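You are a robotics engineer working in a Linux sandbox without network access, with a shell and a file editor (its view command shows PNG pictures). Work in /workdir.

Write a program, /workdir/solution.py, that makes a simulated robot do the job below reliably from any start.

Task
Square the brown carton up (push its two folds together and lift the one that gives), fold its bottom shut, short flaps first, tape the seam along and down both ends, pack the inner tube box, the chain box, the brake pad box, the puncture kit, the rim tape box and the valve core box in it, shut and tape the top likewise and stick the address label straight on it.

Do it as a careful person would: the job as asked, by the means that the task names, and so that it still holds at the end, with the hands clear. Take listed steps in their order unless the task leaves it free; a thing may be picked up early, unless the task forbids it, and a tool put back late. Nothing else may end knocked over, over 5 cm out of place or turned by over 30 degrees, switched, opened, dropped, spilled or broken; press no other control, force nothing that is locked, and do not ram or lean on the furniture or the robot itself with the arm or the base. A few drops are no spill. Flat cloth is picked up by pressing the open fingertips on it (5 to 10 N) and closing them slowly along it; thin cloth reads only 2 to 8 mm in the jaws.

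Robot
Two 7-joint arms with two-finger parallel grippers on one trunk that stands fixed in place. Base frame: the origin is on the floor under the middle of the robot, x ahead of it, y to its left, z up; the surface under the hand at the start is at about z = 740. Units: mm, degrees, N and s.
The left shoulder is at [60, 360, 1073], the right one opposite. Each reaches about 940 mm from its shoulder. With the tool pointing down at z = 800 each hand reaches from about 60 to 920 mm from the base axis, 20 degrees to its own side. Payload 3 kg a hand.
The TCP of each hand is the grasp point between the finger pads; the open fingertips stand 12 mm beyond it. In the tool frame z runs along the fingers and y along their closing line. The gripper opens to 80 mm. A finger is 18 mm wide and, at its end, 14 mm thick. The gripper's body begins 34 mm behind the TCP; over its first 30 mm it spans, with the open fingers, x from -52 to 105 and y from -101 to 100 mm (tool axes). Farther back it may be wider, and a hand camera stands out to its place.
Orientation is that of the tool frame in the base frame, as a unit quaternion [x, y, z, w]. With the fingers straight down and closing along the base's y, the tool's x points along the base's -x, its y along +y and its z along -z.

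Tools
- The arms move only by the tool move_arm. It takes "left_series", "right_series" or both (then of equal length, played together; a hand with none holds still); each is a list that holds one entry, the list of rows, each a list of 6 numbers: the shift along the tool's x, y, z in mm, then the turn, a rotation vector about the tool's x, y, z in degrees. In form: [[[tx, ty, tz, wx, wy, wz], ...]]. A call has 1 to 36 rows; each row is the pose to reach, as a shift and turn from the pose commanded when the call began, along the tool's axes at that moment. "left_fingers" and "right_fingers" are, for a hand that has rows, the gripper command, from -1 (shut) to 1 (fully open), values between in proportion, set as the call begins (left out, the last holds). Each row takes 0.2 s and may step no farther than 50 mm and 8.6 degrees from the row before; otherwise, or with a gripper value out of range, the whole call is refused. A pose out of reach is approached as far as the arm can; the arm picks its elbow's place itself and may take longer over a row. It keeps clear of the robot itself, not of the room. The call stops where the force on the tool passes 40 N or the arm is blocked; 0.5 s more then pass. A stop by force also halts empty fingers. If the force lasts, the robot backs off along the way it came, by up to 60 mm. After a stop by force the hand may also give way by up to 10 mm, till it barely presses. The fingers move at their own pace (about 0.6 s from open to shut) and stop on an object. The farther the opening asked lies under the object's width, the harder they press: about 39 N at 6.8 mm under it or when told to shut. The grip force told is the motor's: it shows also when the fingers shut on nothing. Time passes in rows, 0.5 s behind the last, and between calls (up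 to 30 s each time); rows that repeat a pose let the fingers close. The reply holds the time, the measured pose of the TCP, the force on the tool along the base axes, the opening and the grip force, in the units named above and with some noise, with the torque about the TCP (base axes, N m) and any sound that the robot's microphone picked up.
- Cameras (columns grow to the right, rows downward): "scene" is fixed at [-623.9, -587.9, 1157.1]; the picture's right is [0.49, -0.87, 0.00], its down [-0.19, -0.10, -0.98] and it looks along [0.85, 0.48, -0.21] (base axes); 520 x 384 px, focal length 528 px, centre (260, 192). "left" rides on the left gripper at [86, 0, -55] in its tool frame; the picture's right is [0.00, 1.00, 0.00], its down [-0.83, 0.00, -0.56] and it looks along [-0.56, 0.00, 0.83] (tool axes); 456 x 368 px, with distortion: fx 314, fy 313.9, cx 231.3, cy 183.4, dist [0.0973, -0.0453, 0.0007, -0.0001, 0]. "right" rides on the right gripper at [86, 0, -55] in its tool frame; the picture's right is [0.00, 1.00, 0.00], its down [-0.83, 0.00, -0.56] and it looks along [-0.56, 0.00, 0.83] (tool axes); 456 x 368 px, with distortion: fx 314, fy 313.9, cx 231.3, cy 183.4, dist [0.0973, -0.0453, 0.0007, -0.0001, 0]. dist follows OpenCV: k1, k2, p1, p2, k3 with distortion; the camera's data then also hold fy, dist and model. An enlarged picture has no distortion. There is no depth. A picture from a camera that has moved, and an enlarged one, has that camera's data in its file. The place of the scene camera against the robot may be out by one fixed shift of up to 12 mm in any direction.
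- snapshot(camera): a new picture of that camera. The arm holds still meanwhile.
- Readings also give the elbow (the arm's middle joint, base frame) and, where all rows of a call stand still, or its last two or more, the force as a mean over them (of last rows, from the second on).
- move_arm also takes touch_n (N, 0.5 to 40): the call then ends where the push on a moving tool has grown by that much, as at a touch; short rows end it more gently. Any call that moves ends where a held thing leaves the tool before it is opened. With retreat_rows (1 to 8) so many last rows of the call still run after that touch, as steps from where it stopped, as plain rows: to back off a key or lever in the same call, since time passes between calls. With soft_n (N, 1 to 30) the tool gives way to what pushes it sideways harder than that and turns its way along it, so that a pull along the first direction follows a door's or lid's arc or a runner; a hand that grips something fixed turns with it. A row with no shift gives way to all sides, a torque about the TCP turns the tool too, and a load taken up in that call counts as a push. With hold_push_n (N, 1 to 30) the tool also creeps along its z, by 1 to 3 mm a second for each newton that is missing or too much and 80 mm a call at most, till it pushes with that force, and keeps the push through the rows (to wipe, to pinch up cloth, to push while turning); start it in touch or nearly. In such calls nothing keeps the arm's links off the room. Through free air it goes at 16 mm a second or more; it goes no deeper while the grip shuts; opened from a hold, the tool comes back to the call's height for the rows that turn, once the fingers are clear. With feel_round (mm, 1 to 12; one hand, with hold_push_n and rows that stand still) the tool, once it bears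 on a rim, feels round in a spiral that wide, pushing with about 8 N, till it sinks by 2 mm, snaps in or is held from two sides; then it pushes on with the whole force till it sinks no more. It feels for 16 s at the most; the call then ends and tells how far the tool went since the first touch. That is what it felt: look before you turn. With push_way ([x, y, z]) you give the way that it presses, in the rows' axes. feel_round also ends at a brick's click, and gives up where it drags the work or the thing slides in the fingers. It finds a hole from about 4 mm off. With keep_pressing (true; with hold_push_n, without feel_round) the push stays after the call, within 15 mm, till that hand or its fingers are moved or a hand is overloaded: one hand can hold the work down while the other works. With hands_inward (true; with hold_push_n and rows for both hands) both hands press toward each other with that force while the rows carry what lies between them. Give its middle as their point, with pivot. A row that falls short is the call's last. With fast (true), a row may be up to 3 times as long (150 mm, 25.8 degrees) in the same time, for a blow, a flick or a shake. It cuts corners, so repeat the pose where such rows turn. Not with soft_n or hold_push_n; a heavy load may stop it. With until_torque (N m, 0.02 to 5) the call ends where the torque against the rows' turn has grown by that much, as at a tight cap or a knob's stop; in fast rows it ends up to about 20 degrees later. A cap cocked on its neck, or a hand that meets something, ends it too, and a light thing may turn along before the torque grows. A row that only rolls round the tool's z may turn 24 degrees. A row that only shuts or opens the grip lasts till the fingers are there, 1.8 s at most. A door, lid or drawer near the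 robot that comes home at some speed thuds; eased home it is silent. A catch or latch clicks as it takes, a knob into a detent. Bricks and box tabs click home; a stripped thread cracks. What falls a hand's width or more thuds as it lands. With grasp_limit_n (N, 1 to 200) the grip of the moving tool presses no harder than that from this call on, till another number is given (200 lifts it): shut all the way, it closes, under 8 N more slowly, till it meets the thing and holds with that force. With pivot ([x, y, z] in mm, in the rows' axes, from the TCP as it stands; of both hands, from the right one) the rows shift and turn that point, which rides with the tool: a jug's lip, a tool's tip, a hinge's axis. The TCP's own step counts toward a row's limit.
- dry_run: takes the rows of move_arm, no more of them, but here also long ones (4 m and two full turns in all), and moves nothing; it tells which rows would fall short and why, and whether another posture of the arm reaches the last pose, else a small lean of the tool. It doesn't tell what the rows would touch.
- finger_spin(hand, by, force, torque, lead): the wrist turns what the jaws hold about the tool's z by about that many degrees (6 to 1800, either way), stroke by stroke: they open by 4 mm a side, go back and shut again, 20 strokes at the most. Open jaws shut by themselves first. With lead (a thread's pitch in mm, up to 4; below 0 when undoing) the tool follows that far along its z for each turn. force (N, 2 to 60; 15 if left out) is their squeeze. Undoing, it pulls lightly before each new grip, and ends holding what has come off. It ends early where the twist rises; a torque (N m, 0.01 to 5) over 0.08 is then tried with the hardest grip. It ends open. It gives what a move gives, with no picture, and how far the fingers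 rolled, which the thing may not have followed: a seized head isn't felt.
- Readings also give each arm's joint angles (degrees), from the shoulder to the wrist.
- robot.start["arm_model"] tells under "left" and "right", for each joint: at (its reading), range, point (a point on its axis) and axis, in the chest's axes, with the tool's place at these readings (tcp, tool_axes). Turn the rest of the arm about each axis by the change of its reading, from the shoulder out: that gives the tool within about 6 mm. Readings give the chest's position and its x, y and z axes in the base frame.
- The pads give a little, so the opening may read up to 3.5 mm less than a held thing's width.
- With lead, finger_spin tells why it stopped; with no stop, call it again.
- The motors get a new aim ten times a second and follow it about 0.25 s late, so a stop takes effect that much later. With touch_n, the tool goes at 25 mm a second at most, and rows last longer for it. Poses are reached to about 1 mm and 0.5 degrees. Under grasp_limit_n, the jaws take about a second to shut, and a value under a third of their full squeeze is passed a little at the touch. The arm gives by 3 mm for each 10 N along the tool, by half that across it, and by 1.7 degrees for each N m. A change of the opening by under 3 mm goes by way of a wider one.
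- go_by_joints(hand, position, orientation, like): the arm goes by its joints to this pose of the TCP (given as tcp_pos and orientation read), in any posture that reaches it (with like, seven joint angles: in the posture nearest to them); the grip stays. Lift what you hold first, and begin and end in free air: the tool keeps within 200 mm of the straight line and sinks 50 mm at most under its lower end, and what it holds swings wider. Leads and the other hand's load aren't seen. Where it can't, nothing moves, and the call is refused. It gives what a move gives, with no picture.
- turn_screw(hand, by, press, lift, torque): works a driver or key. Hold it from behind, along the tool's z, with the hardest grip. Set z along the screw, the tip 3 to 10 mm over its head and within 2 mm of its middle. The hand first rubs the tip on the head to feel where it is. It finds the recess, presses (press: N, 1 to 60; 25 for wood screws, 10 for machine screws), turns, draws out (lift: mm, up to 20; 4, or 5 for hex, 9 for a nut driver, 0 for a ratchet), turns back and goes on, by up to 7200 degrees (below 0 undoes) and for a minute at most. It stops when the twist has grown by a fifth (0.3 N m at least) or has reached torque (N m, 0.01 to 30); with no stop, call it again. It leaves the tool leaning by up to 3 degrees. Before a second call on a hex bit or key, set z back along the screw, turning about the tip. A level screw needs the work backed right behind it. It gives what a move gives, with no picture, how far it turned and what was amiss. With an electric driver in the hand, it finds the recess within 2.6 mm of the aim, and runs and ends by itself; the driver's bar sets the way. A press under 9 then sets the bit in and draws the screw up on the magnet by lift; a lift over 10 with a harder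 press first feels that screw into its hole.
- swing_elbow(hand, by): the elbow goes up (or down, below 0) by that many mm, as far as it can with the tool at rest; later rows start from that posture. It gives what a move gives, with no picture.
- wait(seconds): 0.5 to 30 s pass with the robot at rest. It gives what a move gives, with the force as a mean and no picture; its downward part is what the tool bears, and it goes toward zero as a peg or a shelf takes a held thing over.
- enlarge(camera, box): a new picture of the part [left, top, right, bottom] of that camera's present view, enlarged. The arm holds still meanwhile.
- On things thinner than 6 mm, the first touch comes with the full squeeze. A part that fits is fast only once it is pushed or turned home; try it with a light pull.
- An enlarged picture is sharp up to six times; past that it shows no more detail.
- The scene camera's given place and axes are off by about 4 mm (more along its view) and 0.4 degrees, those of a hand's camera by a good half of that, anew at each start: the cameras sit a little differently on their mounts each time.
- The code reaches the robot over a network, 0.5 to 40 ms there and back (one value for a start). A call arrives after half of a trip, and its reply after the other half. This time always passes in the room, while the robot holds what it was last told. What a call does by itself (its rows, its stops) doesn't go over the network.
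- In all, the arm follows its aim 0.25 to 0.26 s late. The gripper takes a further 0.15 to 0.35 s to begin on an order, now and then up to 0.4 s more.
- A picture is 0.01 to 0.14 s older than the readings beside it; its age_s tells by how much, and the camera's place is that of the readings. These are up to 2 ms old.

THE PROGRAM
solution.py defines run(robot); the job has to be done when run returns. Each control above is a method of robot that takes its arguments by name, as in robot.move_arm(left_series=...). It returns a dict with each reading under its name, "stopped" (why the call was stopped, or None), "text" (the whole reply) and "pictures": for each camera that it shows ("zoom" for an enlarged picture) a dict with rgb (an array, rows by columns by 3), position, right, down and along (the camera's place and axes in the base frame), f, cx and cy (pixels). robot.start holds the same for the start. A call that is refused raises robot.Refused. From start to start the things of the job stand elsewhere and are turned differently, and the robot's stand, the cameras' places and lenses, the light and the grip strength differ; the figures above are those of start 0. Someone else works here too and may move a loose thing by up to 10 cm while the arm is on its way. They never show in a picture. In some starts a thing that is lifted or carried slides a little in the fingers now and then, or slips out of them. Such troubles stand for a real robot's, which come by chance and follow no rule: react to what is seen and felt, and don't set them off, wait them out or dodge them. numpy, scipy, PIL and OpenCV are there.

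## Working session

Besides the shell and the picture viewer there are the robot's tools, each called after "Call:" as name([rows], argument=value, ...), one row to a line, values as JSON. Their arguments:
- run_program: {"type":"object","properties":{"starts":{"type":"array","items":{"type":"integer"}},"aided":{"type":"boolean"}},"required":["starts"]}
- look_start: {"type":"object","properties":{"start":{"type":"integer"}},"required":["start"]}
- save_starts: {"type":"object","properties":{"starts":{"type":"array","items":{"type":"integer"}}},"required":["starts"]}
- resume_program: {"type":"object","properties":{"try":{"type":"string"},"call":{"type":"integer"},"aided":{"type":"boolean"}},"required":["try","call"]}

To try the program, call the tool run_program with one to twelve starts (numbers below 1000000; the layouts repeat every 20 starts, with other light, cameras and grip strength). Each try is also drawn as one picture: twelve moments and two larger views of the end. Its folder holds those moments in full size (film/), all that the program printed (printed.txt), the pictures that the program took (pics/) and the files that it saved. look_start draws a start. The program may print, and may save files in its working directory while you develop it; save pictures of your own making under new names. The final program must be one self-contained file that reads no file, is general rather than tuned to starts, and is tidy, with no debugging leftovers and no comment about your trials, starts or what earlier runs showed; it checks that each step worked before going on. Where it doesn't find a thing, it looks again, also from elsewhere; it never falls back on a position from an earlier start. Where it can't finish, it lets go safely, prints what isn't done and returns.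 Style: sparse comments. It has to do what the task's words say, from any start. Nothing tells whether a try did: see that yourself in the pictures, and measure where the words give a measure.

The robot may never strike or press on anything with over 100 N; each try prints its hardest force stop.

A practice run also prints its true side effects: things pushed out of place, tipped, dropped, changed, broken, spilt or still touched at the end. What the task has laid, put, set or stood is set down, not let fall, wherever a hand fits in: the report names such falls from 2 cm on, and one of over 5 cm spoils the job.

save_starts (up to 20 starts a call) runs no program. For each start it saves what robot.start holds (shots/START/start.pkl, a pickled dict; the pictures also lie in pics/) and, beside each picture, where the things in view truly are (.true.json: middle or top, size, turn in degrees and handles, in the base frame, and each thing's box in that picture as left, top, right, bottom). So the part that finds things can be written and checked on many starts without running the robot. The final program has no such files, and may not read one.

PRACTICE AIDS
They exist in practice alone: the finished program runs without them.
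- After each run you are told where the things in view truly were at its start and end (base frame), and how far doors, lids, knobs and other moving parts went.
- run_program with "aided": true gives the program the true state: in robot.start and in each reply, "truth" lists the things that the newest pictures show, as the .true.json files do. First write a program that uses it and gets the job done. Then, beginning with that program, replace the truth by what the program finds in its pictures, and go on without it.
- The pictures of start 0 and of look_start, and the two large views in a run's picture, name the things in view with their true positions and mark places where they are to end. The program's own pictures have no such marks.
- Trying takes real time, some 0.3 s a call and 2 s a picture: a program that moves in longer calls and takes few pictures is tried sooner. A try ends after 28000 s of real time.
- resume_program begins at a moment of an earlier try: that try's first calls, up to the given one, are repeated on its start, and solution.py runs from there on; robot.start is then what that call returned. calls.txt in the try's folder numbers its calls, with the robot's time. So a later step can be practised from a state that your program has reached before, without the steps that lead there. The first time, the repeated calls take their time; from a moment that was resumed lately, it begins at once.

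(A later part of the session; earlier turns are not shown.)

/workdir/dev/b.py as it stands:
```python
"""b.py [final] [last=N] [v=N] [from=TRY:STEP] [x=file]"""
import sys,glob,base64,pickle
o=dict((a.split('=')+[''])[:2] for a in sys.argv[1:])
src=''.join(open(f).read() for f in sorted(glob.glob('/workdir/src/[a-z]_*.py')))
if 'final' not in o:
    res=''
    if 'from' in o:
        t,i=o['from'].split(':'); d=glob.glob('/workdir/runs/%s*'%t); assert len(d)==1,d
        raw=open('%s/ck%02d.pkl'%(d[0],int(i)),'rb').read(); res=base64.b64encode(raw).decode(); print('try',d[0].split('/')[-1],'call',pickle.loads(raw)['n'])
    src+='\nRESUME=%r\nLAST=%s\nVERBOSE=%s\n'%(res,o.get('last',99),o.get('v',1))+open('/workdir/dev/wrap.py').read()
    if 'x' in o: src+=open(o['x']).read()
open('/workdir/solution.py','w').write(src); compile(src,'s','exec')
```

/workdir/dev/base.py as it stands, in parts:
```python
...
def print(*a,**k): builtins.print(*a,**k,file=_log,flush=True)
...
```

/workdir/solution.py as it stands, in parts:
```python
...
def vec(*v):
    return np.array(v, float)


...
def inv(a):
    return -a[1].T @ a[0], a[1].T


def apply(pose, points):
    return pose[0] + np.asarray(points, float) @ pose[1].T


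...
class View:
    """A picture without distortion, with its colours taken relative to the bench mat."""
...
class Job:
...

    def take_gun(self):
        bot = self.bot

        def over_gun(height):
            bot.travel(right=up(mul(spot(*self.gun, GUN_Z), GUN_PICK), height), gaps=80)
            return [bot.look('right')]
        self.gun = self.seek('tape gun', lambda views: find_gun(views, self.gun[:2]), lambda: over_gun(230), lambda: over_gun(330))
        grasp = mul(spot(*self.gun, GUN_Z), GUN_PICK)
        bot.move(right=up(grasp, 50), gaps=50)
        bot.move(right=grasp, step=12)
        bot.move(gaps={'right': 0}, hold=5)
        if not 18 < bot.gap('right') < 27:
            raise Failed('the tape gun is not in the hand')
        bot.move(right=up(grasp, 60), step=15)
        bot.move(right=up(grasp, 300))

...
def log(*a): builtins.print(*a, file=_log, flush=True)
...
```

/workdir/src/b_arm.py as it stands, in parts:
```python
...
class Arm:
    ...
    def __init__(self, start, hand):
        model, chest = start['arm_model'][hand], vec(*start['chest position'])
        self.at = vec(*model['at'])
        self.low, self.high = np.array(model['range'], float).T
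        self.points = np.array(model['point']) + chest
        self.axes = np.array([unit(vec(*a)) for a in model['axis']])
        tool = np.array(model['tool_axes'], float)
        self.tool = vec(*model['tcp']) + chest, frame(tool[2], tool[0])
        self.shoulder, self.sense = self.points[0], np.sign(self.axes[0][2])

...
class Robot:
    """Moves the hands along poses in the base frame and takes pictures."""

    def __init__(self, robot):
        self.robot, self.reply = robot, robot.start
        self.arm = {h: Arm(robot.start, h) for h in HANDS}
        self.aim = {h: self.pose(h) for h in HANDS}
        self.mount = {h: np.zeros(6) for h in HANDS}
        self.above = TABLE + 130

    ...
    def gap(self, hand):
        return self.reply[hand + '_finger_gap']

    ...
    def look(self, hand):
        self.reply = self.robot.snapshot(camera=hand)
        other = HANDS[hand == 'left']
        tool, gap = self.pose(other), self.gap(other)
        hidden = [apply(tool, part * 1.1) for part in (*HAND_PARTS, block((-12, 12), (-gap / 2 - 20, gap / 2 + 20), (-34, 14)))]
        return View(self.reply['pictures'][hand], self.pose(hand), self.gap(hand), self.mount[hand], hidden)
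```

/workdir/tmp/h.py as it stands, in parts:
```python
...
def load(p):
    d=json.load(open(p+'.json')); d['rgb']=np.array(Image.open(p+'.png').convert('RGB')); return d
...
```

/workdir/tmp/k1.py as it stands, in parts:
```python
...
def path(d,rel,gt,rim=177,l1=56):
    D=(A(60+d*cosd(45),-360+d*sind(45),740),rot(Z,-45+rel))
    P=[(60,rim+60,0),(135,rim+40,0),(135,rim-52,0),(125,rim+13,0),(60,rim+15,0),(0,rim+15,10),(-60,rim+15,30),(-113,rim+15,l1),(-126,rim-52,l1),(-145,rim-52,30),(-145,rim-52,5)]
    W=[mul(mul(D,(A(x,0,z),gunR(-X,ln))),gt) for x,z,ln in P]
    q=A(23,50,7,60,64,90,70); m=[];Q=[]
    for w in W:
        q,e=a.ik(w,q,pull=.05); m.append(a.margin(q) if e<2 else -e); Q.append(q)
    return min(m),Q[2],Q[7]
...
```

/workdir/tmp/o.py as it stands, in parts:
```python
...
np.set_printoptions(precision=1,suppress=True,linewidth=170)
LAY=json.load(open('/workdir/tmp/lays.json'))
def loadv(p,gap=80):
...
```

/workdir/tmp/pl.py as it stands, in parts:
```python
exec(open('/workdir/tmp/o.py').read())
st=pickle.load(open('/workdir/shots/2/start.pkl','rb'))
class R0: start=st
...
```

Call:
run_program(starts=[2,8,1,5], aided=true)

```text
start 2: the program crashed; ended at 3 s after 2 calls; force stops 0; side effects: none; picture: runs/053_start2/film.png
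truly, at the start (base frame, mm): brown carton middle [423.0, 100.0, 742.0], turned -90.0 degrees; inner tube box middle [420.0, 412.0, 761.0], turned 117.0 degrees; brown carton inside top [378.0, 100.0, 818.0], turned -90.0 degrees; chain box middle [314.0, 415.0, 754.0], turned 84.0 degrees; brake pad box middle [600.0, 31.0, 755.0], turned -131.0 degrees; puncture kit middle [638.0, 167.0, 751.0], turned -103.0 degrees; rim tape box middle [671.0, 353.0, 752.0], turned 77.0 degrees; valve core box middle [512.0, 381.0, 752.0], turned -127.0 degrees; address label middle [423.0, -410.0, 815.0], turned -90.0 degrees; brown carton back top flap middle [512.0, -50.0, 751.0], turned to 0.0 degrees (shut 90.0, open 0.0); brown carton back wall middle [423.0, -50.0, 751.0], turned to 178.0 degrees (shut 90.0, open 0.0); brown carton back bottom flap middle [334.0, -50.0, 751.0], turned to 0.0 degrees (shut 90.0, open 0.0); brown carton front top flap middle [512.0, 100.0, 742.0], turned to 0.0 degrees (shut 90.0, open 0.0); red tape gun middle [452.0, -254.0, 769.0], turned 0.0 degrees; brown carton left top flap middle [508.0, 135.0, 748.0], turned to 0.0 degrees (shut 90.0, open 0.0); brown carton left wall middle [423.0, 135.0, 748.0], turned to 2.0 degrees (shut 90.0, open 0.0)
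truly, at the end (base frame, mm): brown carton middle [423.0, 100.0, 742.0], turned -90.0 degrees; inner tube box middle [420.0, 412.0, 761.0], turned 117.0 degrees; brown carton inside top [378.0, 100.0, 818.0], turned -90.0 degrees; chain box middle [314.0, 415.0, 754.0], turned 84.0 degrees; brake pad box middle [600.0, 31.0, 755.0], turned -131.0 degrees; puncture kit middle [638.0, 167.0, 751.0], turned -103.0 degrees; rim tape box middle [671.0, 353.0, 752.0], turned 77.0 degrees; valve core box middle [512.0, 381.0, 752.0], turned -127.0 degrees; address label middle [423.0, -410.0, 815.0], turned -90.0 degrees; label feeder middle [449.0, -410.0, 777.0], turned -90.0 degrees; red tape gun middle [452.0, -254.0, 769.0], turned 0.0 degrees; brown carton left wall middle [423.0, 135.0, 748.0], turned to 2.0 degrees (shut 90.0, open 0.0); brown carton left bottom flap middle [338.0, 135.0, 748.0], turned to 0.0 degrees (shut 90.0, open 0.0)
truly, parts that move: brown carton back top flap turns from 90 (shut) to 0 (open) degrees: 0 at the start, 0 to 0 on the way, 0 at the end; brown carton back wall turns from 90 (shut) to 0 (open) degrees: 178 at the start, 178 to 178 on the way, 178 at the end; brown carton back bottom flap turns from 90 (shut) to 0 (open) degrees: 0 at the start, 0 to 0 on the way, 0 at the end; brown carton front top flap turns from 90 (shut) to 0 (open) degrees: 0 at the start, 0 to 0 on the way, 0 at the end; brown carton left top flap turns from 90 (shut) to 0 (open) degrees: 0 at the start, 0 to 0 on the way, 0 at the end; brown carton left wall turns from 90 (shut) to 0 (open) degrees: 2 at the start, 2 to 2 on the way, 2 at the end; brown carton left bottom flap turns from 90 (shut) to 0 (open) degrees: 0 at the start, 0 to 0 on the way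, 0 at the end
Traceback (most recent call last):
  File "solution.py", line 1436, in run
    else: step()
          ~~~~^^
  File "solution.py", line 928, in survey
    self.edge = find_edge(scans[0]())
                          ~~~~~~~~^^
  File "solution.py", line 897, in scan
    views += [self.bot.look(hand) for hand in poses]
              ~~~~~~~~~~~~~^^^^^^
  File "solution.py", line 348, in look
    tool, gap = self.pose(other), self.gap(other)
                ~~~~~~~~~^^^^^^^
  File "solution.py", line 264, in pose
    return vec(*self.reply[hand + '_tcp_pos']), Rotation.from_quat(self.reply[hand + '_orientation']).as_matrix()
                ~~~~~~~~~~^^^^^^^^^^^^^^^^^^^
KeyError: 'right_tcp_pos'

During handling of the above exception, another exception occurred:

Traceback (most recent call last):
  File "solution.py", line 1440, in run
    for h in HANDS: log('   ', h, job.bot.pose(h)[0], 'aim', job.bot.aim[h][0], np.round(job.bot.reply[h + '_joint angles']))
                                  ~~~~~~~~~~~~^^^
  File "solution.py", line 264, in pose
    return vec(*self.reply[hand + '_tcp_pos']), Rotation.from_quat(self.reply[hand + '_orientation']).as_matrix()
                ~~~~~~~~~~^^^^^^^^^^^^^^^^^^^
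KeyError: 'left_tcp_pos'

start 8: the program crashed; ended at 3 s after 2 calls; force stops 0; side effects: none; picture: runs/053_start8/film.png
truly, at the start (base frame, mm): brown carton middle [573.0, 200.0, 742.0], turned -90.0 degrees; inner tube box middle [611.0, 465.0, 761.0], turned 97.0 degrees; brown carton inside top [528.0, 200.0, 818.0], turned -90.0 degrees; chain box middle [498.0, 470.0, 754.0], turned 3.0 degrees; brake pad box middle [804.0, 486.0, 755.0], turned -163.0 degrees; puncture kit middle [757.0, 402.0, 751.0], turned -172.0 degrees; rim tape box middle [759.0, 306.0, 752.0], turned 70.0 degrees; valve core box middle [705.0, 512.0, 752.0], turned 98.0 degrees; address label middle [573.0, -310.0, 815.0], turned -90.0 degrees; brown carton back bottom flap middle [484.0, 50.0, 751.0], turned to 0.0 degrees (shut 90.0, open 0.0); brown carton right bottom flap middle [488.0, 15.0, 744.0], turned to -0.0 degrees (shut 90.0, open 0.0); sprocket spacer middle [703.0, 605.0, 755.0], turned -90.0 degrees; brown carton back wall middle [573.0, 50.0, 751.0], turned to 178.0 degrees (shut 90.0, open 0.0); brown carton right wall middle [573.0, 15.0, 744.0], turned to 2.0 degrees (shut 90.0, open 0.0); brown carton left bottom flap middle [488.0, 235.0, 748.0], turned to 0.0 degrees (shut 90.0, open 0.0); brown carton front bottom flap middle [484.0, 200.0, 742.0], turned to 0.0 degrees (shut 90.0, open 0.0)
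truly, at the end (base frame, mm): inner tube box middle [611.0, 465.0, 761.0], turned 97.0 degrees; brown carton inside top [528.0, 200.0, 818.0], turned -90.0 degrees; chain box middle [498.0, 470.0, 754.0], turned 3.0 degrees; brake pad box middle [804.0, 486.0, 755.0], turned -163.0 degrees; puncture kit middle [757.0, 402.0, 751.0], turned -172.0 degrees; rim tape box middle [759.0, 306.0, 752.0], turned 70.0 degrees; valve core box middle [705.0, 512.0, 752.0], turned 98.0 degrees; address label middle [573.0, -310.0, 815.0], turned -90.0 degrees; brown carton left bottom flap middle [488.0, 235.0, 748.0], turned to 0.0 degrees (shut 90.0, open 0.0); label feeder middle [599.0, -310.0, 777.0], turned -90.0 degrees; brown carton front bottom flap middle [484.0, 200.0, 742.0], turned to 0.0 degrees (shut 90.0, open 0.0); brown carton left wall middle [573.0, 235.0, 748.0], turned to 2.0 degrees (shut 90.0, open 0.0)
truly, parts that move: brown carton back bottom flap turns from 90 (shut) to 0 (open) degrees: 0 at the start, 0 to 0 on the way, 0 at the end; brown carton right bottom flap turns from 90 (shut) to 0 (open) degrees: -0 at the start, -0 to -0 on the way, -0 at the end; brown carton back wall turns from 90 (shut) to 0 (open) degrees: 178 at the start, 178 to 178 on the way, 178 at the end; brown carton right wall turns from 90 (shut) to 0 (open) degrees: 2 at the start, 2 to 2 on the way, 2 at the end; brown carton left bottom flap turns from 90 (shut) to 0 (open) degrees: 0 at the start, 0 to 0 on the way, 0 at the end; brown carton front bottom flap turns from 90 (shut) to 0 (open) degrees: 0 at the start, 0 to 0 on the way, 0 at the end; brown carton left wall turns from 90 (shut) to 0 (open) degrees: 2 at the start, 2 to 2 on the way, 2 at the end
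Traceback (most recent call last):
  File "solution.py", line 1436, in run
    else: step()
          ~~~~^^
  File "solution.py", line 928, in survey
    self.edge = find_edge(scans[0]())
                          ~~~~~~~~^^
  File "solution.py", line 897, in scan
    views += [self.bot.look(hand) for hand in poses]
              ~~~~~~~~~~~~~^^^^^^
  File "solution.py", line 348, in look
    tool, gap = self.pose(other), self.gap(other)
                ~~~~~~~~~^^^^^^^
  File "solution.py", line 264, in pose
    return vec(*self.reply[hand + '_tcp_pos']), Rotation.from_quat(self.reply[hand + '_orientation']).as_matrix()
                ~~~~~~~~~~^^^^^^^^^^^^^^^^^^^
KeyError: 'right_tcp_pos'

During handling of the above exception, another exception occurred:

Traceback (most recent call last):
  File "solution.py", line 1440, in run
    for h in HANDS: log('   ', h, job.bot.pose(h)[0], 'aim', job.bot.aim[h][0], np.round(job.bot.reply[h + '_joint angles']))
                                  ~~~~~~~~~~~~^^^
  File "solution.py", line 264, in pose
    return vec(*self.reply[hand + '_tcp_pos']), Rotation.from_quat(self.reply[hand + '_orientation']).as_matrix()
                ~~~~~~~~~~^^^^^^^^^^^^^^^^^^^
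KeyError: 'left_tcp_pos'

start 1: the program crashed; ended at 2 s after 2 calls; force stops 0; side effects: none; picture: runs/053_start1/film.png
truly, at the start (base frame, mm): inner tube box middle [402.0, 184.0, 761.0], turned 5.0 degrees; brown carton inside top [458.0, -22.0, 818.0], turned -74.0 degrees; chain box middle [365.0, 295.0, 754.0], turned 157.0 degrees; brake pad box middle [528.0, 175.0, 755.0], turned -5.0 degrees; puncture kit middle [511.0, 277.0, 751.0], turned -67.0 degrees; rim tape box middle [669.0, 108.0, 752.0], turned -6.0 degrees; valve core box middle [762.0, 182.0, 752.0], turned -117.0 degrees; address label middle [470.0, -504.0, 815.0], turned -99.0 degrees; brown carton back wall middle [542.0, -154.0, 751.0], turned to 178.0 degrees (shut 90.0, open 0.0); brown carton back top flap middle [627.0, -130.0, 751.0], turned to 0.0 degrees (shut 90.0, open 0.0); red tape gun middle [546.0, -327.0, 769.0], turned 2.0 degrees; brown carton back bottom flap middle [457.0, -179.0, 751.0], turned to 0.0 degrees (shut 90.0, open 0.0); brown carton right bottom flap middle [470.0, -211.0, 744.0], turned to -0.0 degrees (shut 90.0, open 0.0); sprocket spacer middle [603.0, 405.0, 755.0], turned -90.0 degrees; sprocket spacer middle [678.0, 405.0, 755.0], turned -90.0 degrees; brown carton front top flap middle [586.0, 15.0, 742.0], turned to 0.0 degrees (shut 90.0, open 0.0)
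truly, at the end (base frame, mm): brown carton middle [501.0, -10.0, 742.0], turned -74.0 degrees; inner tube box middle [402.0, 184.0, 761.0], turned 5.0 degrees; brown carton inside top [458.0, -22.0, 818.0], turned -74.0 degrees; chain box middle [365.0, 295.0, 754.0], turned 157.0 degrees; brake pad box middle [528.0, 175.0, 755.0], turned -5.0 degrees; puncture kit middle [511.0, 277.0, 751.0], turned -67.0 degrees; rim tape box middle [669.0, 108.0, 752.0], turned -6.0 degrees; valve core box middle [762.0, 182.0, 752.0], turned -117.0 degrees; address label middle [470.0, -504.0, 815.0], turned -99.0 degrees; brown carton back bottom flap middle [457.0, -179.0, 751.0], turned to 0.0 degrees (shut 90.0, open 0.0); brown carton right bottom flap middle [470.0, -211.0, 744.0], turned to -0.0 degrees (shut 90.0, open 0.0); red tape gun middle [546.0, -327.0, 769.0], turned 2.0 degrees; label feeder middle [496.0, -508.0, 777.0], turned -99.0 degrees; brown carton back wall middle [542.0, -154.0, 751.0], turned to 178.0 degrees (shut 90.0, open 0.0)
truly, parts that move: brown carton back wall turns from 90 (shut) to 0 (open) degrees: 178 at the start, 178 to 178 on the way, 178 at the end; brown carton back top flap turns from 90 (shut) to 0 (open) degrees: 0 at the start, 0 to 0 on the way, 0 at the end; brown carton back bottom flap turns from 90 (shut) to 0 (open) degrees: 0 at the start, 0 to 0 on the way, 0 at the end; brown carton right bottom flap turns from 90 (shut) to 0 (open) degrees: -0 at the start, -0 to -0 on the way, -0 at the end; brown carton front top flap turns from 90 (shut) to 0 (open) degrees: 0 at the start, 0 to 0 on the way, 0 at the end
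Traceback (most recent call last):
  File "solution.py", line 1436, in run
    else: step()
          ~~~~^^
  File "solution.py", line 928, in survey
    self.edge = find_edge(scans[0]())
                          ~~~~~~~~^^
  File "solution.py", line 897, in scan
    views += [self.bot.look(hand) for hand in poses]
              ~~~~~~~~~~~~~^^^^^^
  File "solution.py", line 348, in look
    tool, gap = self.pose(other), self.gap(other)
                ~~~~~~~~~^^^^^^^
  File "solution.py", line 264, in pose
    return vec(*self.reply[hand + '_tcp_pos']), Rotation.from_quat(self.reply[hand + '_orientation']).as_matrix()
                ~~~~~~~~~~^^^^^^^^^^^^^^^^^^^
KeyError: 'right_tcp_pos'

During handling of the above exception, another exception occurred:

Traceback (most recent call last):
  File "solution.py", line 1440, in run
    for h in HANDS: log('   ', h, job.bot.pose(h)[0], 'aim', job.bot.aim[h][0], np.round(job.bot.reply[h + '_joint angles']))
                                  ~~~~~~~~~~~~^^^
  File "solution.py", line 264, in pose
    return vec(*self.reply[hand + '_tcp_pos']), Rotation.from_quat(self.reply[hand + '_orientation']).as_matrix()
                ~~~~~~~~~~^^^^^^^^^^^^^^^^^^^
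KeyError: 'left_tcp_pos'

start 5: the program crashed; ended at 3 s after 2 calls; force stops 0; side effects: none; picture: runs/053_start5/film.png
truly, at the start (base frame, mm): inner tube box middle [412.0, 304.0, 761.0], turned 0.0 degrees; brown carton inside top [623.0, 91.0, 818.0], turned 175.0 degrees; chain box middle [429.0, 430.0, 754.0], turned -27.0 degrees; brake pad box middle [334.0, 416.0, 755.0], turned -89.0 degrees; puncture kit middle [533.0, 291.0, 751.0], turned -79.0 degrees; rim tape box middle [613.0, 366.0, 752.0], turned -67.0 degrees; valve core box middle [750.0, 275.0, 752.0], turned 67.0 degrees; address label middle [434.0, -405.0, 815.0], turned -102.0 degrees; brown carton left top flap middle [647.0, -41.0, 748.0], turned to 0.0 degrees (shut 90.0, open 0.0); brown carton front top flap middle [612.0, -42.0, 742.0], turned to 0.0 degrees (shut 90.0, open 0.0); brown carton left wall middle [654.0, 43.0, 748.0], turned to 2.0 degrees (shut 90.0, open 0.0); brown carton back top flap middle [463.0, -30.0, 751.0], turned to 0.0 degrees (shut 90.0, open 0.0); brown carton back wall middle [470.0, 59.0, 751.0], turned to 178.0 degrees (shut 90.0, open 0.0); brown carton right top flap middle [428.0, -23.0, 744.0], turned to -0.0 degrees (shut 90.0, open 0.0); sprocket spacer middle [603.0, 505.0, 755.0], turned -90.0 degrees; brown carton left bottom flap middle [661.0, 128.0, 748.0], turned to 0.0 degrees (shut 90.0, open 0.0)
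truly, at the end (base frame, mm): inner tube box middle [412.0, 304.0, 761.0], turned 0.0 degrees; brown carton inside top [623.0, 91.0, 818.0], turned 175.0 degrees; chain box middle [429.0, 430.0, 754.0], turned -27.0 degrees; brake pad box middle [334.0, 416.0, 755.0], turned -89.0 degrees; puncture kit middle [533.0, 291.0, 751.0], turned -79.0 degrees; rim tape box middle [613.0, 366.0, 752.0], turned -67.0 degrees; valve core box middle [750.0, 275.0, 752.0], turned 67.0 degrees; address label middle [434.0, -405.0, 815.0], turned -102.0 degrees; label feeder middle [460.0, -410.0, 777.0], turned -102.0 degrees; red tape gun middle [490.0, -250.0, 769.0], turned 1.0 degrees; brown carton right bottom flap middle [442.0, 146.0, 744.0], turned to -0.0 degrees (shut 90.0, open 0.0); brown carton back bottom flap middle [477.0, 147.0, 751.0], turned to 0.0 degrees (shut 90.0, open 0.0)
truly, parts that move: brown carton left top flap turns from 90 (shut) to 0 (open) degrees: 0 at the start, 0 to 0 on the way, 0 at the end; brown carton front top flap turns from 90 (shut) to 0 (open) degrees: 0 at the start, 0 to 0 on the way, 0 at the end; brown carton left wall turns from 90 (shut) to 0 (open) degrees: 2 at the start, 2 to 2 on the way, 2 at the end; brown carton back top flap turns from 90 (shut) to 0 (open) degrees: 0 at the start, 0 to 0 on the way, 0 at the end; brown carton back wall turns from 90 (shut) to 0 (open) degrees: 178 at the start, 178 to 178 on the way, 178 at the end; brown carton right top flap turns from 90 (shut) to 0 (open) degrees: -0 at the start, -0 to -0 on the way, -0 at the end; brown carton left bottom flap turns from 90 (shut) to 0 (open) degrees: 0 at the start, 0 to 0 on the way, 0 at the end; brown carton back bottom flap turns from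 90 (shut) to 0 (open) degrees: 0 at the start, 0 to 0 on the way, 0 at the end
Traceback (most recent call last):
  File "solution.py", line 1436, in run
    else: step()
          ~~~~^^
  File "solution.py", line 928, in survey
    self.edge = find_edge(scans[0]())
                          ~~~~~~~~^^
  File "solution.py", line 897, in scan
    views += [self.bot.look(hand) for hand in poses]
              ~~~~~~~~~~~~~^^^^^^
  File "solution.py", line 348, in look
    tool, gap = self.pose(other), self.gap(other)
                ~~~~~~~~~^^^^^^^
  File "solution.py", line 264, in pose
    return vec(*self.reply[hand + '_tcp_pos']), Rotation.from_quat(self.reply[hand + '_orientation']).as_matrix()
                ~~~~~~~~~~^^^^^^^^^^^^^^^^^^^
KeyError: 'right_tcp_pos'

During handling of the above exception, another exception occurred:

Traceback (most recent call last):
  File "solution.py", line 1440, in run
    for h in HANDS: log('   ', h, job.bot.pose(h)[0], 'aim', job.bot.aim[h][0], np.round(job.bot.reply[h + '_joint angles']))
                                  ~~~~~~~~~~~~^^^
  File "solution.py", line 264, in pose
    return vec(*self.reply[hand + '_tcp_pos']), Rotation.from_quat(self.reply[hand + '_orientation']).as_matrix()
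                ~~~~~~~~~~^^^^^^^^^^^^^^^^^^^
KeyError: 'left_tcp_pos'
```

```bash
cd /workdir; python3 - <<'E'
s=open('src/b_arm.py').read()
s=s.replace("        self.reply = self.robot.snapshot(camera=hand)\n","        picture = self.robot.snapshot(camera=hand)['pictures'][hand]\n").replace("View(self.reply['pictures'][hand], ","View(picture, ")
open('src/b_arm.py','w').write(s)
E
cat > dev/mock.py <<'E'
"""Runs solution.py against a kinematic mock with stubbed finders, to catch code errors."""
import sys,os,pickle,json,numpy as np
from scipy.spatial.transform import Rotation as Rot
os.makedirs('/tmp/mock',exist_ok=True); os.chdir('/tmp/mock')
G={}; exec(compile(open('/workdir/solution.py').read(),'solution.py','exec'),G)
lay=sys.argv[1] if len(sys.argv)>1 else '2'
T=json.load(open('/workdir/tmp/lays.json'))[lay]; vec=G['vec']
class Mock:
    class Refused(Exception): pass
    def __init__(s):
        s.start=pickle.load(open('/workdir/shots/2/start.pkl','rb')); s.st={k:v for k,v in s.start.items() if k not in('pictures','arm_model','truth')}; s.st['stopped']=None; s.st['text']=''; s.rows=0; s.calls=0; s.pics=0
    def rep(s):
        s.calls+=1; d=np.array(s.st['left_tcp_pos'])-s.st['right_tcp_pos']; d/=np.linalg.norm(d)
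        s.st['left_ft_force']=list(16*d); s.st['right_ft_force']=list(-12*d+np.random.randn(3)*4); return dict(s.st)
    def move_arm(s,left_series=None,right_series=None,left_fingers=None,right_fingers=None,**k):
        json.dumps([left_series,right_series,left_fingers,right_fingers,k])
        if left_series and right_series: assert len(left_series[0])==len(right_series[0])
        for h,ser,f in(('left',left_series,left_fingers),('right',right_series,right_fingers)):
            if not ser: assert f is None; continue
            r=np.array([[0]*6]+ser[0]); assert 2<=len(r)<=37
            assert np.linalg.norm(np.diff(r[:,:3],axis=0),axis=1).max()<=50
            Rs=Rot.from_rotvec(r[:,3:],degrees=True); assert np.degrees((Rs[:-1].inv()*Rs[1:]).magnitude()).max()<=8.6
            R=Rot.from_quat(s.st[h+'_orientation']); s.st[h+'_tcp_pos']=list(s.st[h+'_tcp_pos']+R.apply(r[-1,:3])); s.st[h+'_orientation']=list((R*Rs[-1]).as_quat())
            if f is not None:
                g=40*(f+1); fr=sys._getframe()
                while fr and g<1:
                    if fr.f_code.co_name=='take_gun': g=22
                    if 'size' in fr.f_locals and fr.f_code.co_name in('pack','take_box'): g=fr.f_locals['size'][1]-1
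                    fr=fr.f_back
                s.st[h+'_finger_gap']=g
        s.rows+=len(r)-1; return s.rep()
    def go_by_joints(s,hand,position,orientation,like=None): s.st[hand+'_tcp_pos']=position; s.st[hand+'_orientation']=orientation; return s.rep()
    def wait(s,seconds): return s.rep()
    def snapshot(s,camera): s.pics+=1; return {'pictures':{camera:s.start['pictures'][camera]},'text':'','stopped':None}
t=T['brown carton inside']; g=T['red tape gun']; l=T['address label']
G.update(find_flat=lambda *a,**k:vec(*(vec(*t['top'])+45*G['heading'](t['yaw']+90))[:2],t['yaw']+90),
 find_gun=lambda *a,**k:vec(*G['apply'](G['spot'](*g['centre'][:2],g['yaw']),(140,-48,0))[:2],g['yaw']),
 find_label=lambda *a,**k:vec(*l['centre'][:2],l['yaw']+90),find_leaflet=lambda *a,**k:None,find_edge=lambda *a:300.,
 find_box=lambda v,n,free,*a,**k:(free(vec(*T[n]['centre'][:2],0)),vec(*T[n]['centre'][:2],T[n]['yaw']))[1],
 find_tube=lambda v,near:vec(*near,0),find_carton=lambda v,rim,near,flaps:vec(*near,0,*flaps))
if os.path.exists('/workdir/dev/mock_more.py'): exec(open('/workdir/dev/mock_more.py').read())
if 'shot' in G: G['shot']=lambda *a:0; G['VERBOSE']=0
m=Mock(); G['run'](m); print('calls',m.calls,'rows',m.rows,'pics',m.pics)
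if os.path.exists('log.txt'): os.system('grep -A3 -E "FAILED|DONE" log.txt | cut -c1-400; rm log.txt')
E
python3 dev/b.py; time python3 dev/mock.py
```

```text
FAILED Failed('the roller does not meet the carton') [('tape', 1214), ('lay_tape', 1184)]
    left [395.1 103.8 927.2] aim [394.9 101.5 926.5] [ -2. -37.   4. 165.   3.  52.  -1.]
    right [ 586.6  160.  1049.6] aim [ 586.7  161.7 1049. ] [ 32.   0.   5. 128.  -0.  52.  36.]

calls 71 rows 510 pics 22
numpy/_core/fromnumeric.py:3860: RuntimeWarning: Mean of empty slice.
  return _methods._mean(a, axis=axis, dtype=dtype,
numpy/_core/_methods.py:136: RuntimeWarning: invalid value encountered in divide
  ret = um.true_divide(

real	0m8.851s
user	0m8.230s
sys	0m0.646s
```

```bash
cd /workdir; python3 - <<'E'
s=open('dev/mock.py').read()
s=s.replace("s.st['right_ft_force']=list(-12*d+np.random.randn(3)*4); return","""s.st['right_ft_force']=list(-12*d)
        fr=sys._getframe()
        while fr:
            if fr.f_code.co_name=='lay_tape':
                x=fr.f_locals.get('x',0); s.st['right_ft_force']=list(fr.f_locals['carton'][1]@vec(6*(110<x<128)-4*(-131<x<-110),0,8*(-110<x<110)))
            fr=fr.f_back
        return""")
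s=s.replace("import sys,","import warnings; warnings.simplefilter('ignore')\nimport sys,")
open('dev/mock.py','w').write(s)
E
python3 dev/b.py; time python3 dev/mock.py; python3 dev/b.py last=5 v=2
```

```text
DONE 344 0.0
end 
calls 297 rows 2195 pics 50
real	0m21.332s
user	0m19.430s
sys	0m1.422s
```

Call:
run_program(starts=[2,8,1,5], aided=true)

```text
start 2: the program ran to its end; ended at 118 s after 61 calls; force stops 1, the hardest at 51 N; side effects: spares carton back bottom is still touched; spares carton front bottom is still touched; picture: runs/054_start2/film.png
truly, at the start (base frame, mm): brown carton middle [423.0, 100.0, 742.0], turned -90.0 degrees; inner tube box middle [420.0, 412.0, 761.0], turned 117.0 degrees; brown carton inside top [378.0, 100.0, 818.0], turned -90.0 degrees; chain box middle [314.0, 415.0, 754.0], turned 84.0 degrees; brake pad box middle [600.0, 31.0, 755.0], turned -131.0 degrees; puncture kit middle [638.0, 167.0, 751.0], turned -103.0 degrees; rim tape box middle [671.0, 353.0, 752.0], turned 77.0 degrees; valve core box middle [512.0, 381.0, 752.0], turned -127.0 degrees; address label middle [423.0, -410.0, 815.0], turned -90.0 degrees; brown carton back top flap middle [512.0, -50.0, 751.0], turned to 0.0 degrees (shut 90.0, open 0.0); brown carton back wall middle [423.0, -50.0, 751.0], turned to 178.0 degrees (shut 90.0, open 0.0); brown carton back bottom flap middle [334.0, -50.0, 751.0], turned to 0.0 degrees (shut 90.0, open 0.0); brown carton front top flap middle [512.0, 100.0, 742.0], turned to 0.0 degrees (shut 90.0, open 0.0); red tape gun middle [452.0, -254.0, 769.0], turned 0.0 degrees; brown carton left top flap middle [508.0, 135.0, 748.0], turned to 0.0 degrees (shut 90.0, open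 0.0); brown carton left wall middle [423.0, 135.0, 748.0], turned to 2.0 degrees (shut 90.0, open 0.0)
truly, at the end (base frame, mm): brown carton middle [430.0, 196.0, 866.0], turned -161.0 degrees; inner tube box middle [420.0, 412.0, 761.0], turned 117.0 degrees; chain box middle [314.0, 415.0, 754.0], turned 84.0 degrees; brake pad box middle [600.0, 31.0, 755.0], turned -131.0 degrees; puncture kit middle [638.0, 167.0, 751.0], turned -103.0 degrees; rim tape box middle [671.0, 353.0, 752.0], turned 77.0 degrees; valve core box middle [512.0, 381.0, 752.0], turned -127.0 degrees; address label middle [423.0, -410.0, 815.0], turned -90.0 degrees; brown carton front bottom flap middle [434.0, 183.0, 953.0], turned to 20.5 degrees (shut 90.0, open 0.0); brown carton back bottom flap middle [475.0, 62.0, 953.0], turned to 20.1 degrees (shut 90.0, open 0.0); brown carton back wall middle [479.0, 50.0, 866.0], turned to 90.0 degrees (shut 90.0, open 0.0); brown carton right wall middle [348.0, 87.0, 866.0], turned to 90.0 degrees (shut 90.0, open 0.0); brown carton left wall middle [560.0, 158.0, 866.0], turned to 90.0 degrees (shut 90.0, open 0.0); brown carton front top flap middle [430.0, 196.0, 778.0], turned to -0.8 degrees (shut 90.0, open 0.0); brown carton back top flap middle [479.0, 51.0, 778.0], turned to 1.4 degrees (shut 90.0, open 0.0); brown carton right top flap middle [348.0, 87.0, 782.0], turned to -0.0 degrees (shut 90.0, open 0.0)
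truly, parts that move: brown carton back top flap turns from 90 (shut) to 0 (open) degrees: 0 at the start, 0 to 1.5 on the way, 1.4 at the end; brown carton back wall turns from 90 (shut) to 0 (open) degrees: 178 at the start, 45.7 to 178 on the way, 90 at the end; brown carton back bottom flap turns from 90 (shut) to 0 (open) degrees: 0 at the start, 0 to 20.4 on the way, 20.1 at the end; brown carton front top flap turns from 90 (shut) to 0 (open) degrees: 0 at the start, -0.9 to 0 on the way, -0.8 at the end; brown carton left top flap turns from 90 (shut) to 0 (open) degrees: 0 at the start, 0 to 0 on the way, 0 at the end; brown carton left wall turns from 90 (shut) to 0 (open) degrees: 2 at the start, 2 to 134.3 on the way, 90 at the end; brown carton left bottom flap turns from 90 (shut) to 0 (open) degrees: 0 at the start, 0 to 153.5 on the way, 82.2 at the end; brown carton right top flap turns from 90 (shut) to 0 (open) degrees: -0 at the start, -0 to -0 on the way, -0 at the end

start 8: the program ran to its end; ended at 130 s after 68 calls; force stops 0; side effects: none; picture: runs/054_start8/film.png
truly, at the start (base frame, mm): brown carton middle [573.0, 200.0, 742.0], turned -90.0 degrees; inner tube box middle [611.0, 465.0, 761.0], turned 97.0 degrees; brown carton inside top [528.0, 200.0, 818.0], turned -90.0 degrees; chain box middle [498.0, 470.0, 754.0], turned 3.0 degrees; brake pad box middle [804.0, 486.0, 755.0], turned -163.0 degrees; puncture kit middle [757.0, 402.0, 751.0], turned -172.0 degrees; rim tape box middle [759.0, 306.0, 752.0], turned 70.0 degrees; valve core box middle [705.0, 512.0, 752.0], turned 98.0 degrees; address label middle [573.0, -310.0, 815.0], turned -90.0 degrees; brown carton back bottom flap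 middle [484.0, 50.0, 751.0], turned to 0.0 degrees (shut 90.0, open 0.0); brown carton right bottom flap middle [488.0, 15.0, 744.0], turned to -0.0 degrees (shut 90.0, open 0.0); sprocket spacer middle [703.0, 605.0, 755.0], turned -90.0 degrees; brown carton back wall middle [573.0, 50.0, 751.0], turned to 178.0 degrees (shut 90.0, open 0.0); brown carton right wall middle [573.0, 15.0, 744.0], turned to 2.0 degrees (shut 90.0, open 0.0); brown carton left bottom flap middle [488.0, 235.0, 748.0], turned to 0.0 degrees (shut 90.0, open 0.0); brown carton front bottom flap middle [484.0, 200.0, 742.0], turned to 0.0 degrees (shut 90.0, open 0.0)
truly, at the end (base frame, mm): brown carton middle [504.0, 142.0, 866.0], turned -162.0 degrees; inner tube box middle [611.0, 465.0, 761.0], turned 97.0 degrees; chain box middle [498.0, 470.0, 754.0], turned 3.0 degrees; brake pad box middle [804.0, 486.0, 755.0], turned -163.0 degrees; puncture kit middle [757.0, 402.0, 751.0], turned -172.0 degrees; rim tape box middle [759.0, 306.0, 752.0], turned 70.0 degrees; valve core box middle [705.0, 512.0, 752.0], turned 98.0 degrees; address label middle [573.0, -310.0, 815.0], turned -90.0 degrees; brown carton back bottom flap middle [542.0, 20.0, 946.0], turned to 41.5 degrees (shut 90.0, open 0.0); brown carton front bottom flap middle [512.0, 116.0, 944.0], turned to 45.4 degrees (shut 90.0, open 0.0); brown carton right bottom flap middle [457.0, 46.0, 915.0], turned to 86.6 degrees (shut 90.0, open 0.0); brown carton left bottom flap middle [597.0, 92.0, 915.0], turned to 87.0 degrees (shut 90.0, open 0.0); brown carton back wall middle [550.0, -4.0, 866.0], turned to 90.6 degrees (shut 90.0, open 0.0); brown carton right wall middle [421.0, 34.0, 866.0], turned to 89.4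 degrees (shut 90.0, open 0.0); brown carton left wall middle [634.0, 103.0, 866.0], turned to 89.4 degrees (shut 90.0, open 0.0); brown carton back top flap middle [550.0, -4.0, 778.0], turned to 0.6 degrees (shut 90.0, open 0.0)
truly, parts that move: brown carton back bottom flap turns from 90 (shut) to 0 (open) degrees: 0 at the start, 0 to 81.4 on the way, 41.5 at the end; brown carton right bottom flap turns from 90 (shut) to 0 (open) degrees: -0 at the start, -0 to 157.5 on the way, 86.6 at the end; brown carton back wall turns from 90 (shut) to 0 (open) degrees: 178 at the start, 47 to 178 on the way, 90.6 at the end; brown carton right wall turns from 90 (shut) to 0 (open) degrees: 2 at the start, 2 to 133 on the way, 89.4 at the end; brown carton left bottom flap turns from 90 (shut) to 0 (open) degrees: 0 at the start, 0 to 156.1 on the way, 87 at the end; brown carton front bottom flap turns from 90 (shut) to 0 (open) degrees: 0 at the start, 0 to 89.9 on the way, 45.4 at the end; brown carton left wall turns from 90 (shut) to 0 (open) degrees: 2 at the start, 2 to 133 on the way, 89.4 at the end; brown carton left top flap turns from 90 (shut) to 0 (open) degrees: 0 at the start, 0 to 0 on the way, 0 at the end

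start 1: the program ran to its end; ended at 137 s after 72 calls; force stops 0; side effects: none; picture: runs/054_start1/film.png
truly, at the start (base frame, mm): inner tube box middle [402.0, 184.0, 761.0], turned 5.0 degrees; brown carton inside top [458.0, -22.0, 818.0], turned -74.0 degrees; chain box middle [365.0, 295.0, 754.0], turned 157.0 degrees; brake pad box middle [528.0, 175.0, 755.0], turned -5.0 degrees; puncture kit middle [511.0, 277.0, 751.0], turned -67.0 degrees; rim tape box middle [669.0, 108.0, 752.0], turned -6.0 degrees; valve core box middle [762.0, 182.0, 752.0], turned -117.0 degrees; address label middle [470.0, -504.0, 815.0], turned -99.0 degrees; brown carton back wall middle [542.0, -154.0, 751.0], turned to 178.0 degrees (shut 90.0, open 0.0); brown carton back top flap middle [627.0, -130.0, 751.0], turned to 0.0 degrees (shut 90.0, open 0.0); red tape gun middle [546.0, -327.0, 769.0], turned 2.0 degrees; brown carton back bottom flap middle [457.0, -179.0, 751.0], turned to 0.0 degrees (shut 90.0, open 0.0); brown carton right bottom flap middle [470.0, -211.0, 744.0], turned to -0.0 degrees (shut 90.0, open 0.0); sprocket spacer middle [603.0, 405.0, 755.0], turned -90.0 degrees; sprocket spacer middle [678.0, 405.0, 755.0], turned -90.0 degrees; brown carton front top flap middle [586.0, 15.0, 742.0], turned to 0.0 degrees (shut 90.0, open 0.0)
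truly, at the end (base frame, mm): brown carton middle [489.0, 15.0, 866.0], turned -149.0 degrees; inner tube box middle [402.0, 184.0, 761.0], turned 5.0 degrees; chain box middle [365.0, 295.0, 754.0], turned 157.0 degrees; brake pad box middle [528.0, 175.0, 755.0], turned -5.0 degrees; puncture kit middle [511.0, 277.0, 751.0], turned -67.0 degrees; rim tape box middle [669.0, 108.0, 752.0], turned -6.0 degrees; valve core box middle [762.0, 182.0, 752.0], turned -117.0 degrees; address label middle [470.0, -504.0, 815.0], turned -99.0 degrees; brown carton front bottom flap middle [504.0, -9.0, 943.0], turned to 46.5 degrees (shut 90.0, open 0.0); brown carton back bottom flap middle [553.0, -95.0, 944.0], turned to 44.9 degrees (shut 90.0, open 0.0); brown carton right bottom flap middle [465.0, -90.0, 915.0], turned to 87.1 degrees (shut 90.0, open 0.0); brown carton left bottom flap middle [591.0, -13.0, 915.0], turned to 87.2 degrees (shut 90.0, open 0.0); brown carton back wall middle [567.0, -118.0, 866.0], turned to 90.7 degrees (shut 90.0, open 0.0); brown carton right wall middle [433.0, -109.0, 866.0], turned to 89.3 degrees (shut 90.0, open 0.0); brown carton left wall middle [624.0, 6.0, 866.0], turned to 89.3 degrees (shut 90.0, open 0.0); brown carton front top flap middle [490.0, 15.0, 778.0], turned to 0.3 degrees (shut 90.0, open 0.0)
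truly, parts that move: brown carton back wall turns from 90 (shut) to 0 (open) degrees: 178 at the start, 46.8 to 178 on the way, 90.7 at the end; brown carton back top flap turns from 90 (shut) to 0 (open) degrees: 0 at the start, 0 to 0 on the way, 0 at the end; brown carton back bottom flap turns from 90 (shut) to 0 (open) degrees: 0 at the start, -1.5 to 88.4 on the way, 44.9 at the end; brown carton right bottom flap turns from 90 (shut) to 0 (open) degrees: -0 at the start, -0 to 156.7 on the way, 87.1 at the end; brown carton front top flap turns from 90 (shut) to 0 (open) degrees: 0 at the start, 0 to 0.3 on the way, 0.3 at the end; brown carton left top flap turns from 90 (shut) to 0 (open) degrees: 0 at the start, -1.5 to 1.1 on the way, -1.4 at the end; brown carton left wall turns from 90 (shut) to 0 (open) degrees: 2 at the start, 2 to 133.2 on the way, 89.3 at the end; brown carton left bottom flap turns from 90 (shut) to 0 (open) degrees: 0 at the start, 0 to 153.8 on the way, 87.2 at the end

start 5: the program ran to its end; ended at 127 s after 64 calls; force stops 1, the hardest at 62 N; side effects: spares carton back bottom is still touched; spares carton front bottom is still touched; picture: runs/054_start5/film.png
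truly, at the start (base frame, mm): inner tube box middle [412.0, 304.0, 761.0], turned 0.0 degrees; brown carton inside top [623.0, 91.0, 818.0], turned 175.0 degrees; chain box middle [429.0, 430.0, 754.0], turned -27.0 degrees; brake pad box middle [334.0, 416.0, 755.0], turned -89.0 degrees; puncture kit middle [533.0, 291.0, 751.0], turned -79.0 degrees; rim tape box middle [613.0, 366.0, 752.0], turned -67.0 degrees; valve core box middle [750.0, 275.0, 752.0], turned 67.0 degrees; address label middle [434.0, -405.0, 815.0], turned -102.0 degrees; brown carton left top flap middle [647.0, -41.0, 748.0], turned to 0.0 degrees (shut 90.0, open 0.0); brown carton front top flap middle [612.0, -42.0, 742.0], turned to 0.0 degrees (shut 90.0, open 0.0); brown carton left wall middle [654.0, 43.0, 748.0], turned to 2.0 degrees (shut 90.0, open 0.0); brown carton back top flap middle [463.0, -30.0, 751.0], turned to 0.0 degrees (shut 90.0, open 0.0); brown carton back wall middle [470.0, 59.0, 751.0], turned to 178.0 degrees (shut 90.0, open 0.0); brown carton right top flap middle [428.0, -23.0, 744.0], turned to -0.0 degrees (shut 90.0, open 0.0); sprocket spacer middle [603.0, 505.0, 755.0], turned -90.0 degrees; brown carton left bottom flap middle [661.0, 128.0, 748.0], turned to 0.0 degrees (shut 90.0, open 0.0)
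truly, at the end (base frame, mm): brown carton middle [442.0, 113.0, 866.0], turned -150.0 degrees; valve core box middle [750.0, 275.0, 752.0], turned 67.0 degrees; address label middle [434.0, -405.0, 815.0], turned -102.0 degrees; brown carton front bottom flap middle [448.0, 102.0, 953.0], turned to 20.2 degrees (shut 90.0, open 0.0); brown carton back bottom flap middle [512.0, -9.0, 953.0], turned to 19.5 degrees (shut 90.0, open 0.0); brown carton back wall middle [518.0, -20.0, 866.0], turned to 90.0 degrees (shut 90.0, open 0.0); brown carton right bottom flap middle [415.0, 10.0, 918.0], turned to 82.1 degrees (shut 90.0, open 0.0); brown carton right wall middle [383.0, -9.0, 866.0], turned to 90.0 degrees (shut 90.0, open 0.0); brown carton front top flap middle [441.0, 113.0, 778.0], turned to -0.8 degrees (shut 90.0, open 0.0); brown carton back top flap middle [517.0, -19.0, 778.0], turned to 1.9 degrees (shut 90.0, open 0.0); brown carton right top flap middle [382.0, -9.0, 782.0], turned to -0.0 degrees (shut 90.0, open 0.0); red tape gun middle [490.0, -250.0, 769.0], turned 1.0 degrees; leaflet middle [899.0, -9.0, 873.0], turned -85.0 degrees; label feeder middle [460.0, -410.0, 777.0], turned -102.0 degrees
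truly, parts that move: brown carton left top flap turns from 90 (shut) to 0 (open) degrees: 0 at the start, 0 to 0.3 on the way, 0.3 at the end; brown carton front top flap turns from 90 (shut) to 0 (open) degrees: 0 at the start, -1.5 to 0 on the way, -0.8 at the end; brown carton left wall turns from 90 (shut) to 0 (open) degrees: 2 at the start, 2 to 134 on the way, 90 at the end; brown carton back top flap turns from 90 (shut) to 0 (open) degrees: 0 at the start, 0 to 2.7 on the way, 1.9 at the end; brown carton back wall turns from 90 (shut) to 0 (open) degrees: 178 at the start, 46 to 178 on the way, 90 at the end; brown carton right top flap turns from 90 (shut) to 0 (open) degrees: -0 at the start, -0 to -0 on the way, -0 at the end; brown carton left bottom flap turns from 90 (shut) to 0 (open) degrees: 0 at the start, 0 to 153.6 on the way, 81.7 at the end; brown carton back bottom flap turns from 90 (shut) to 0 (open) degrees: 0 at the start, 0 to 20 on the way, 19.5 at the end
```

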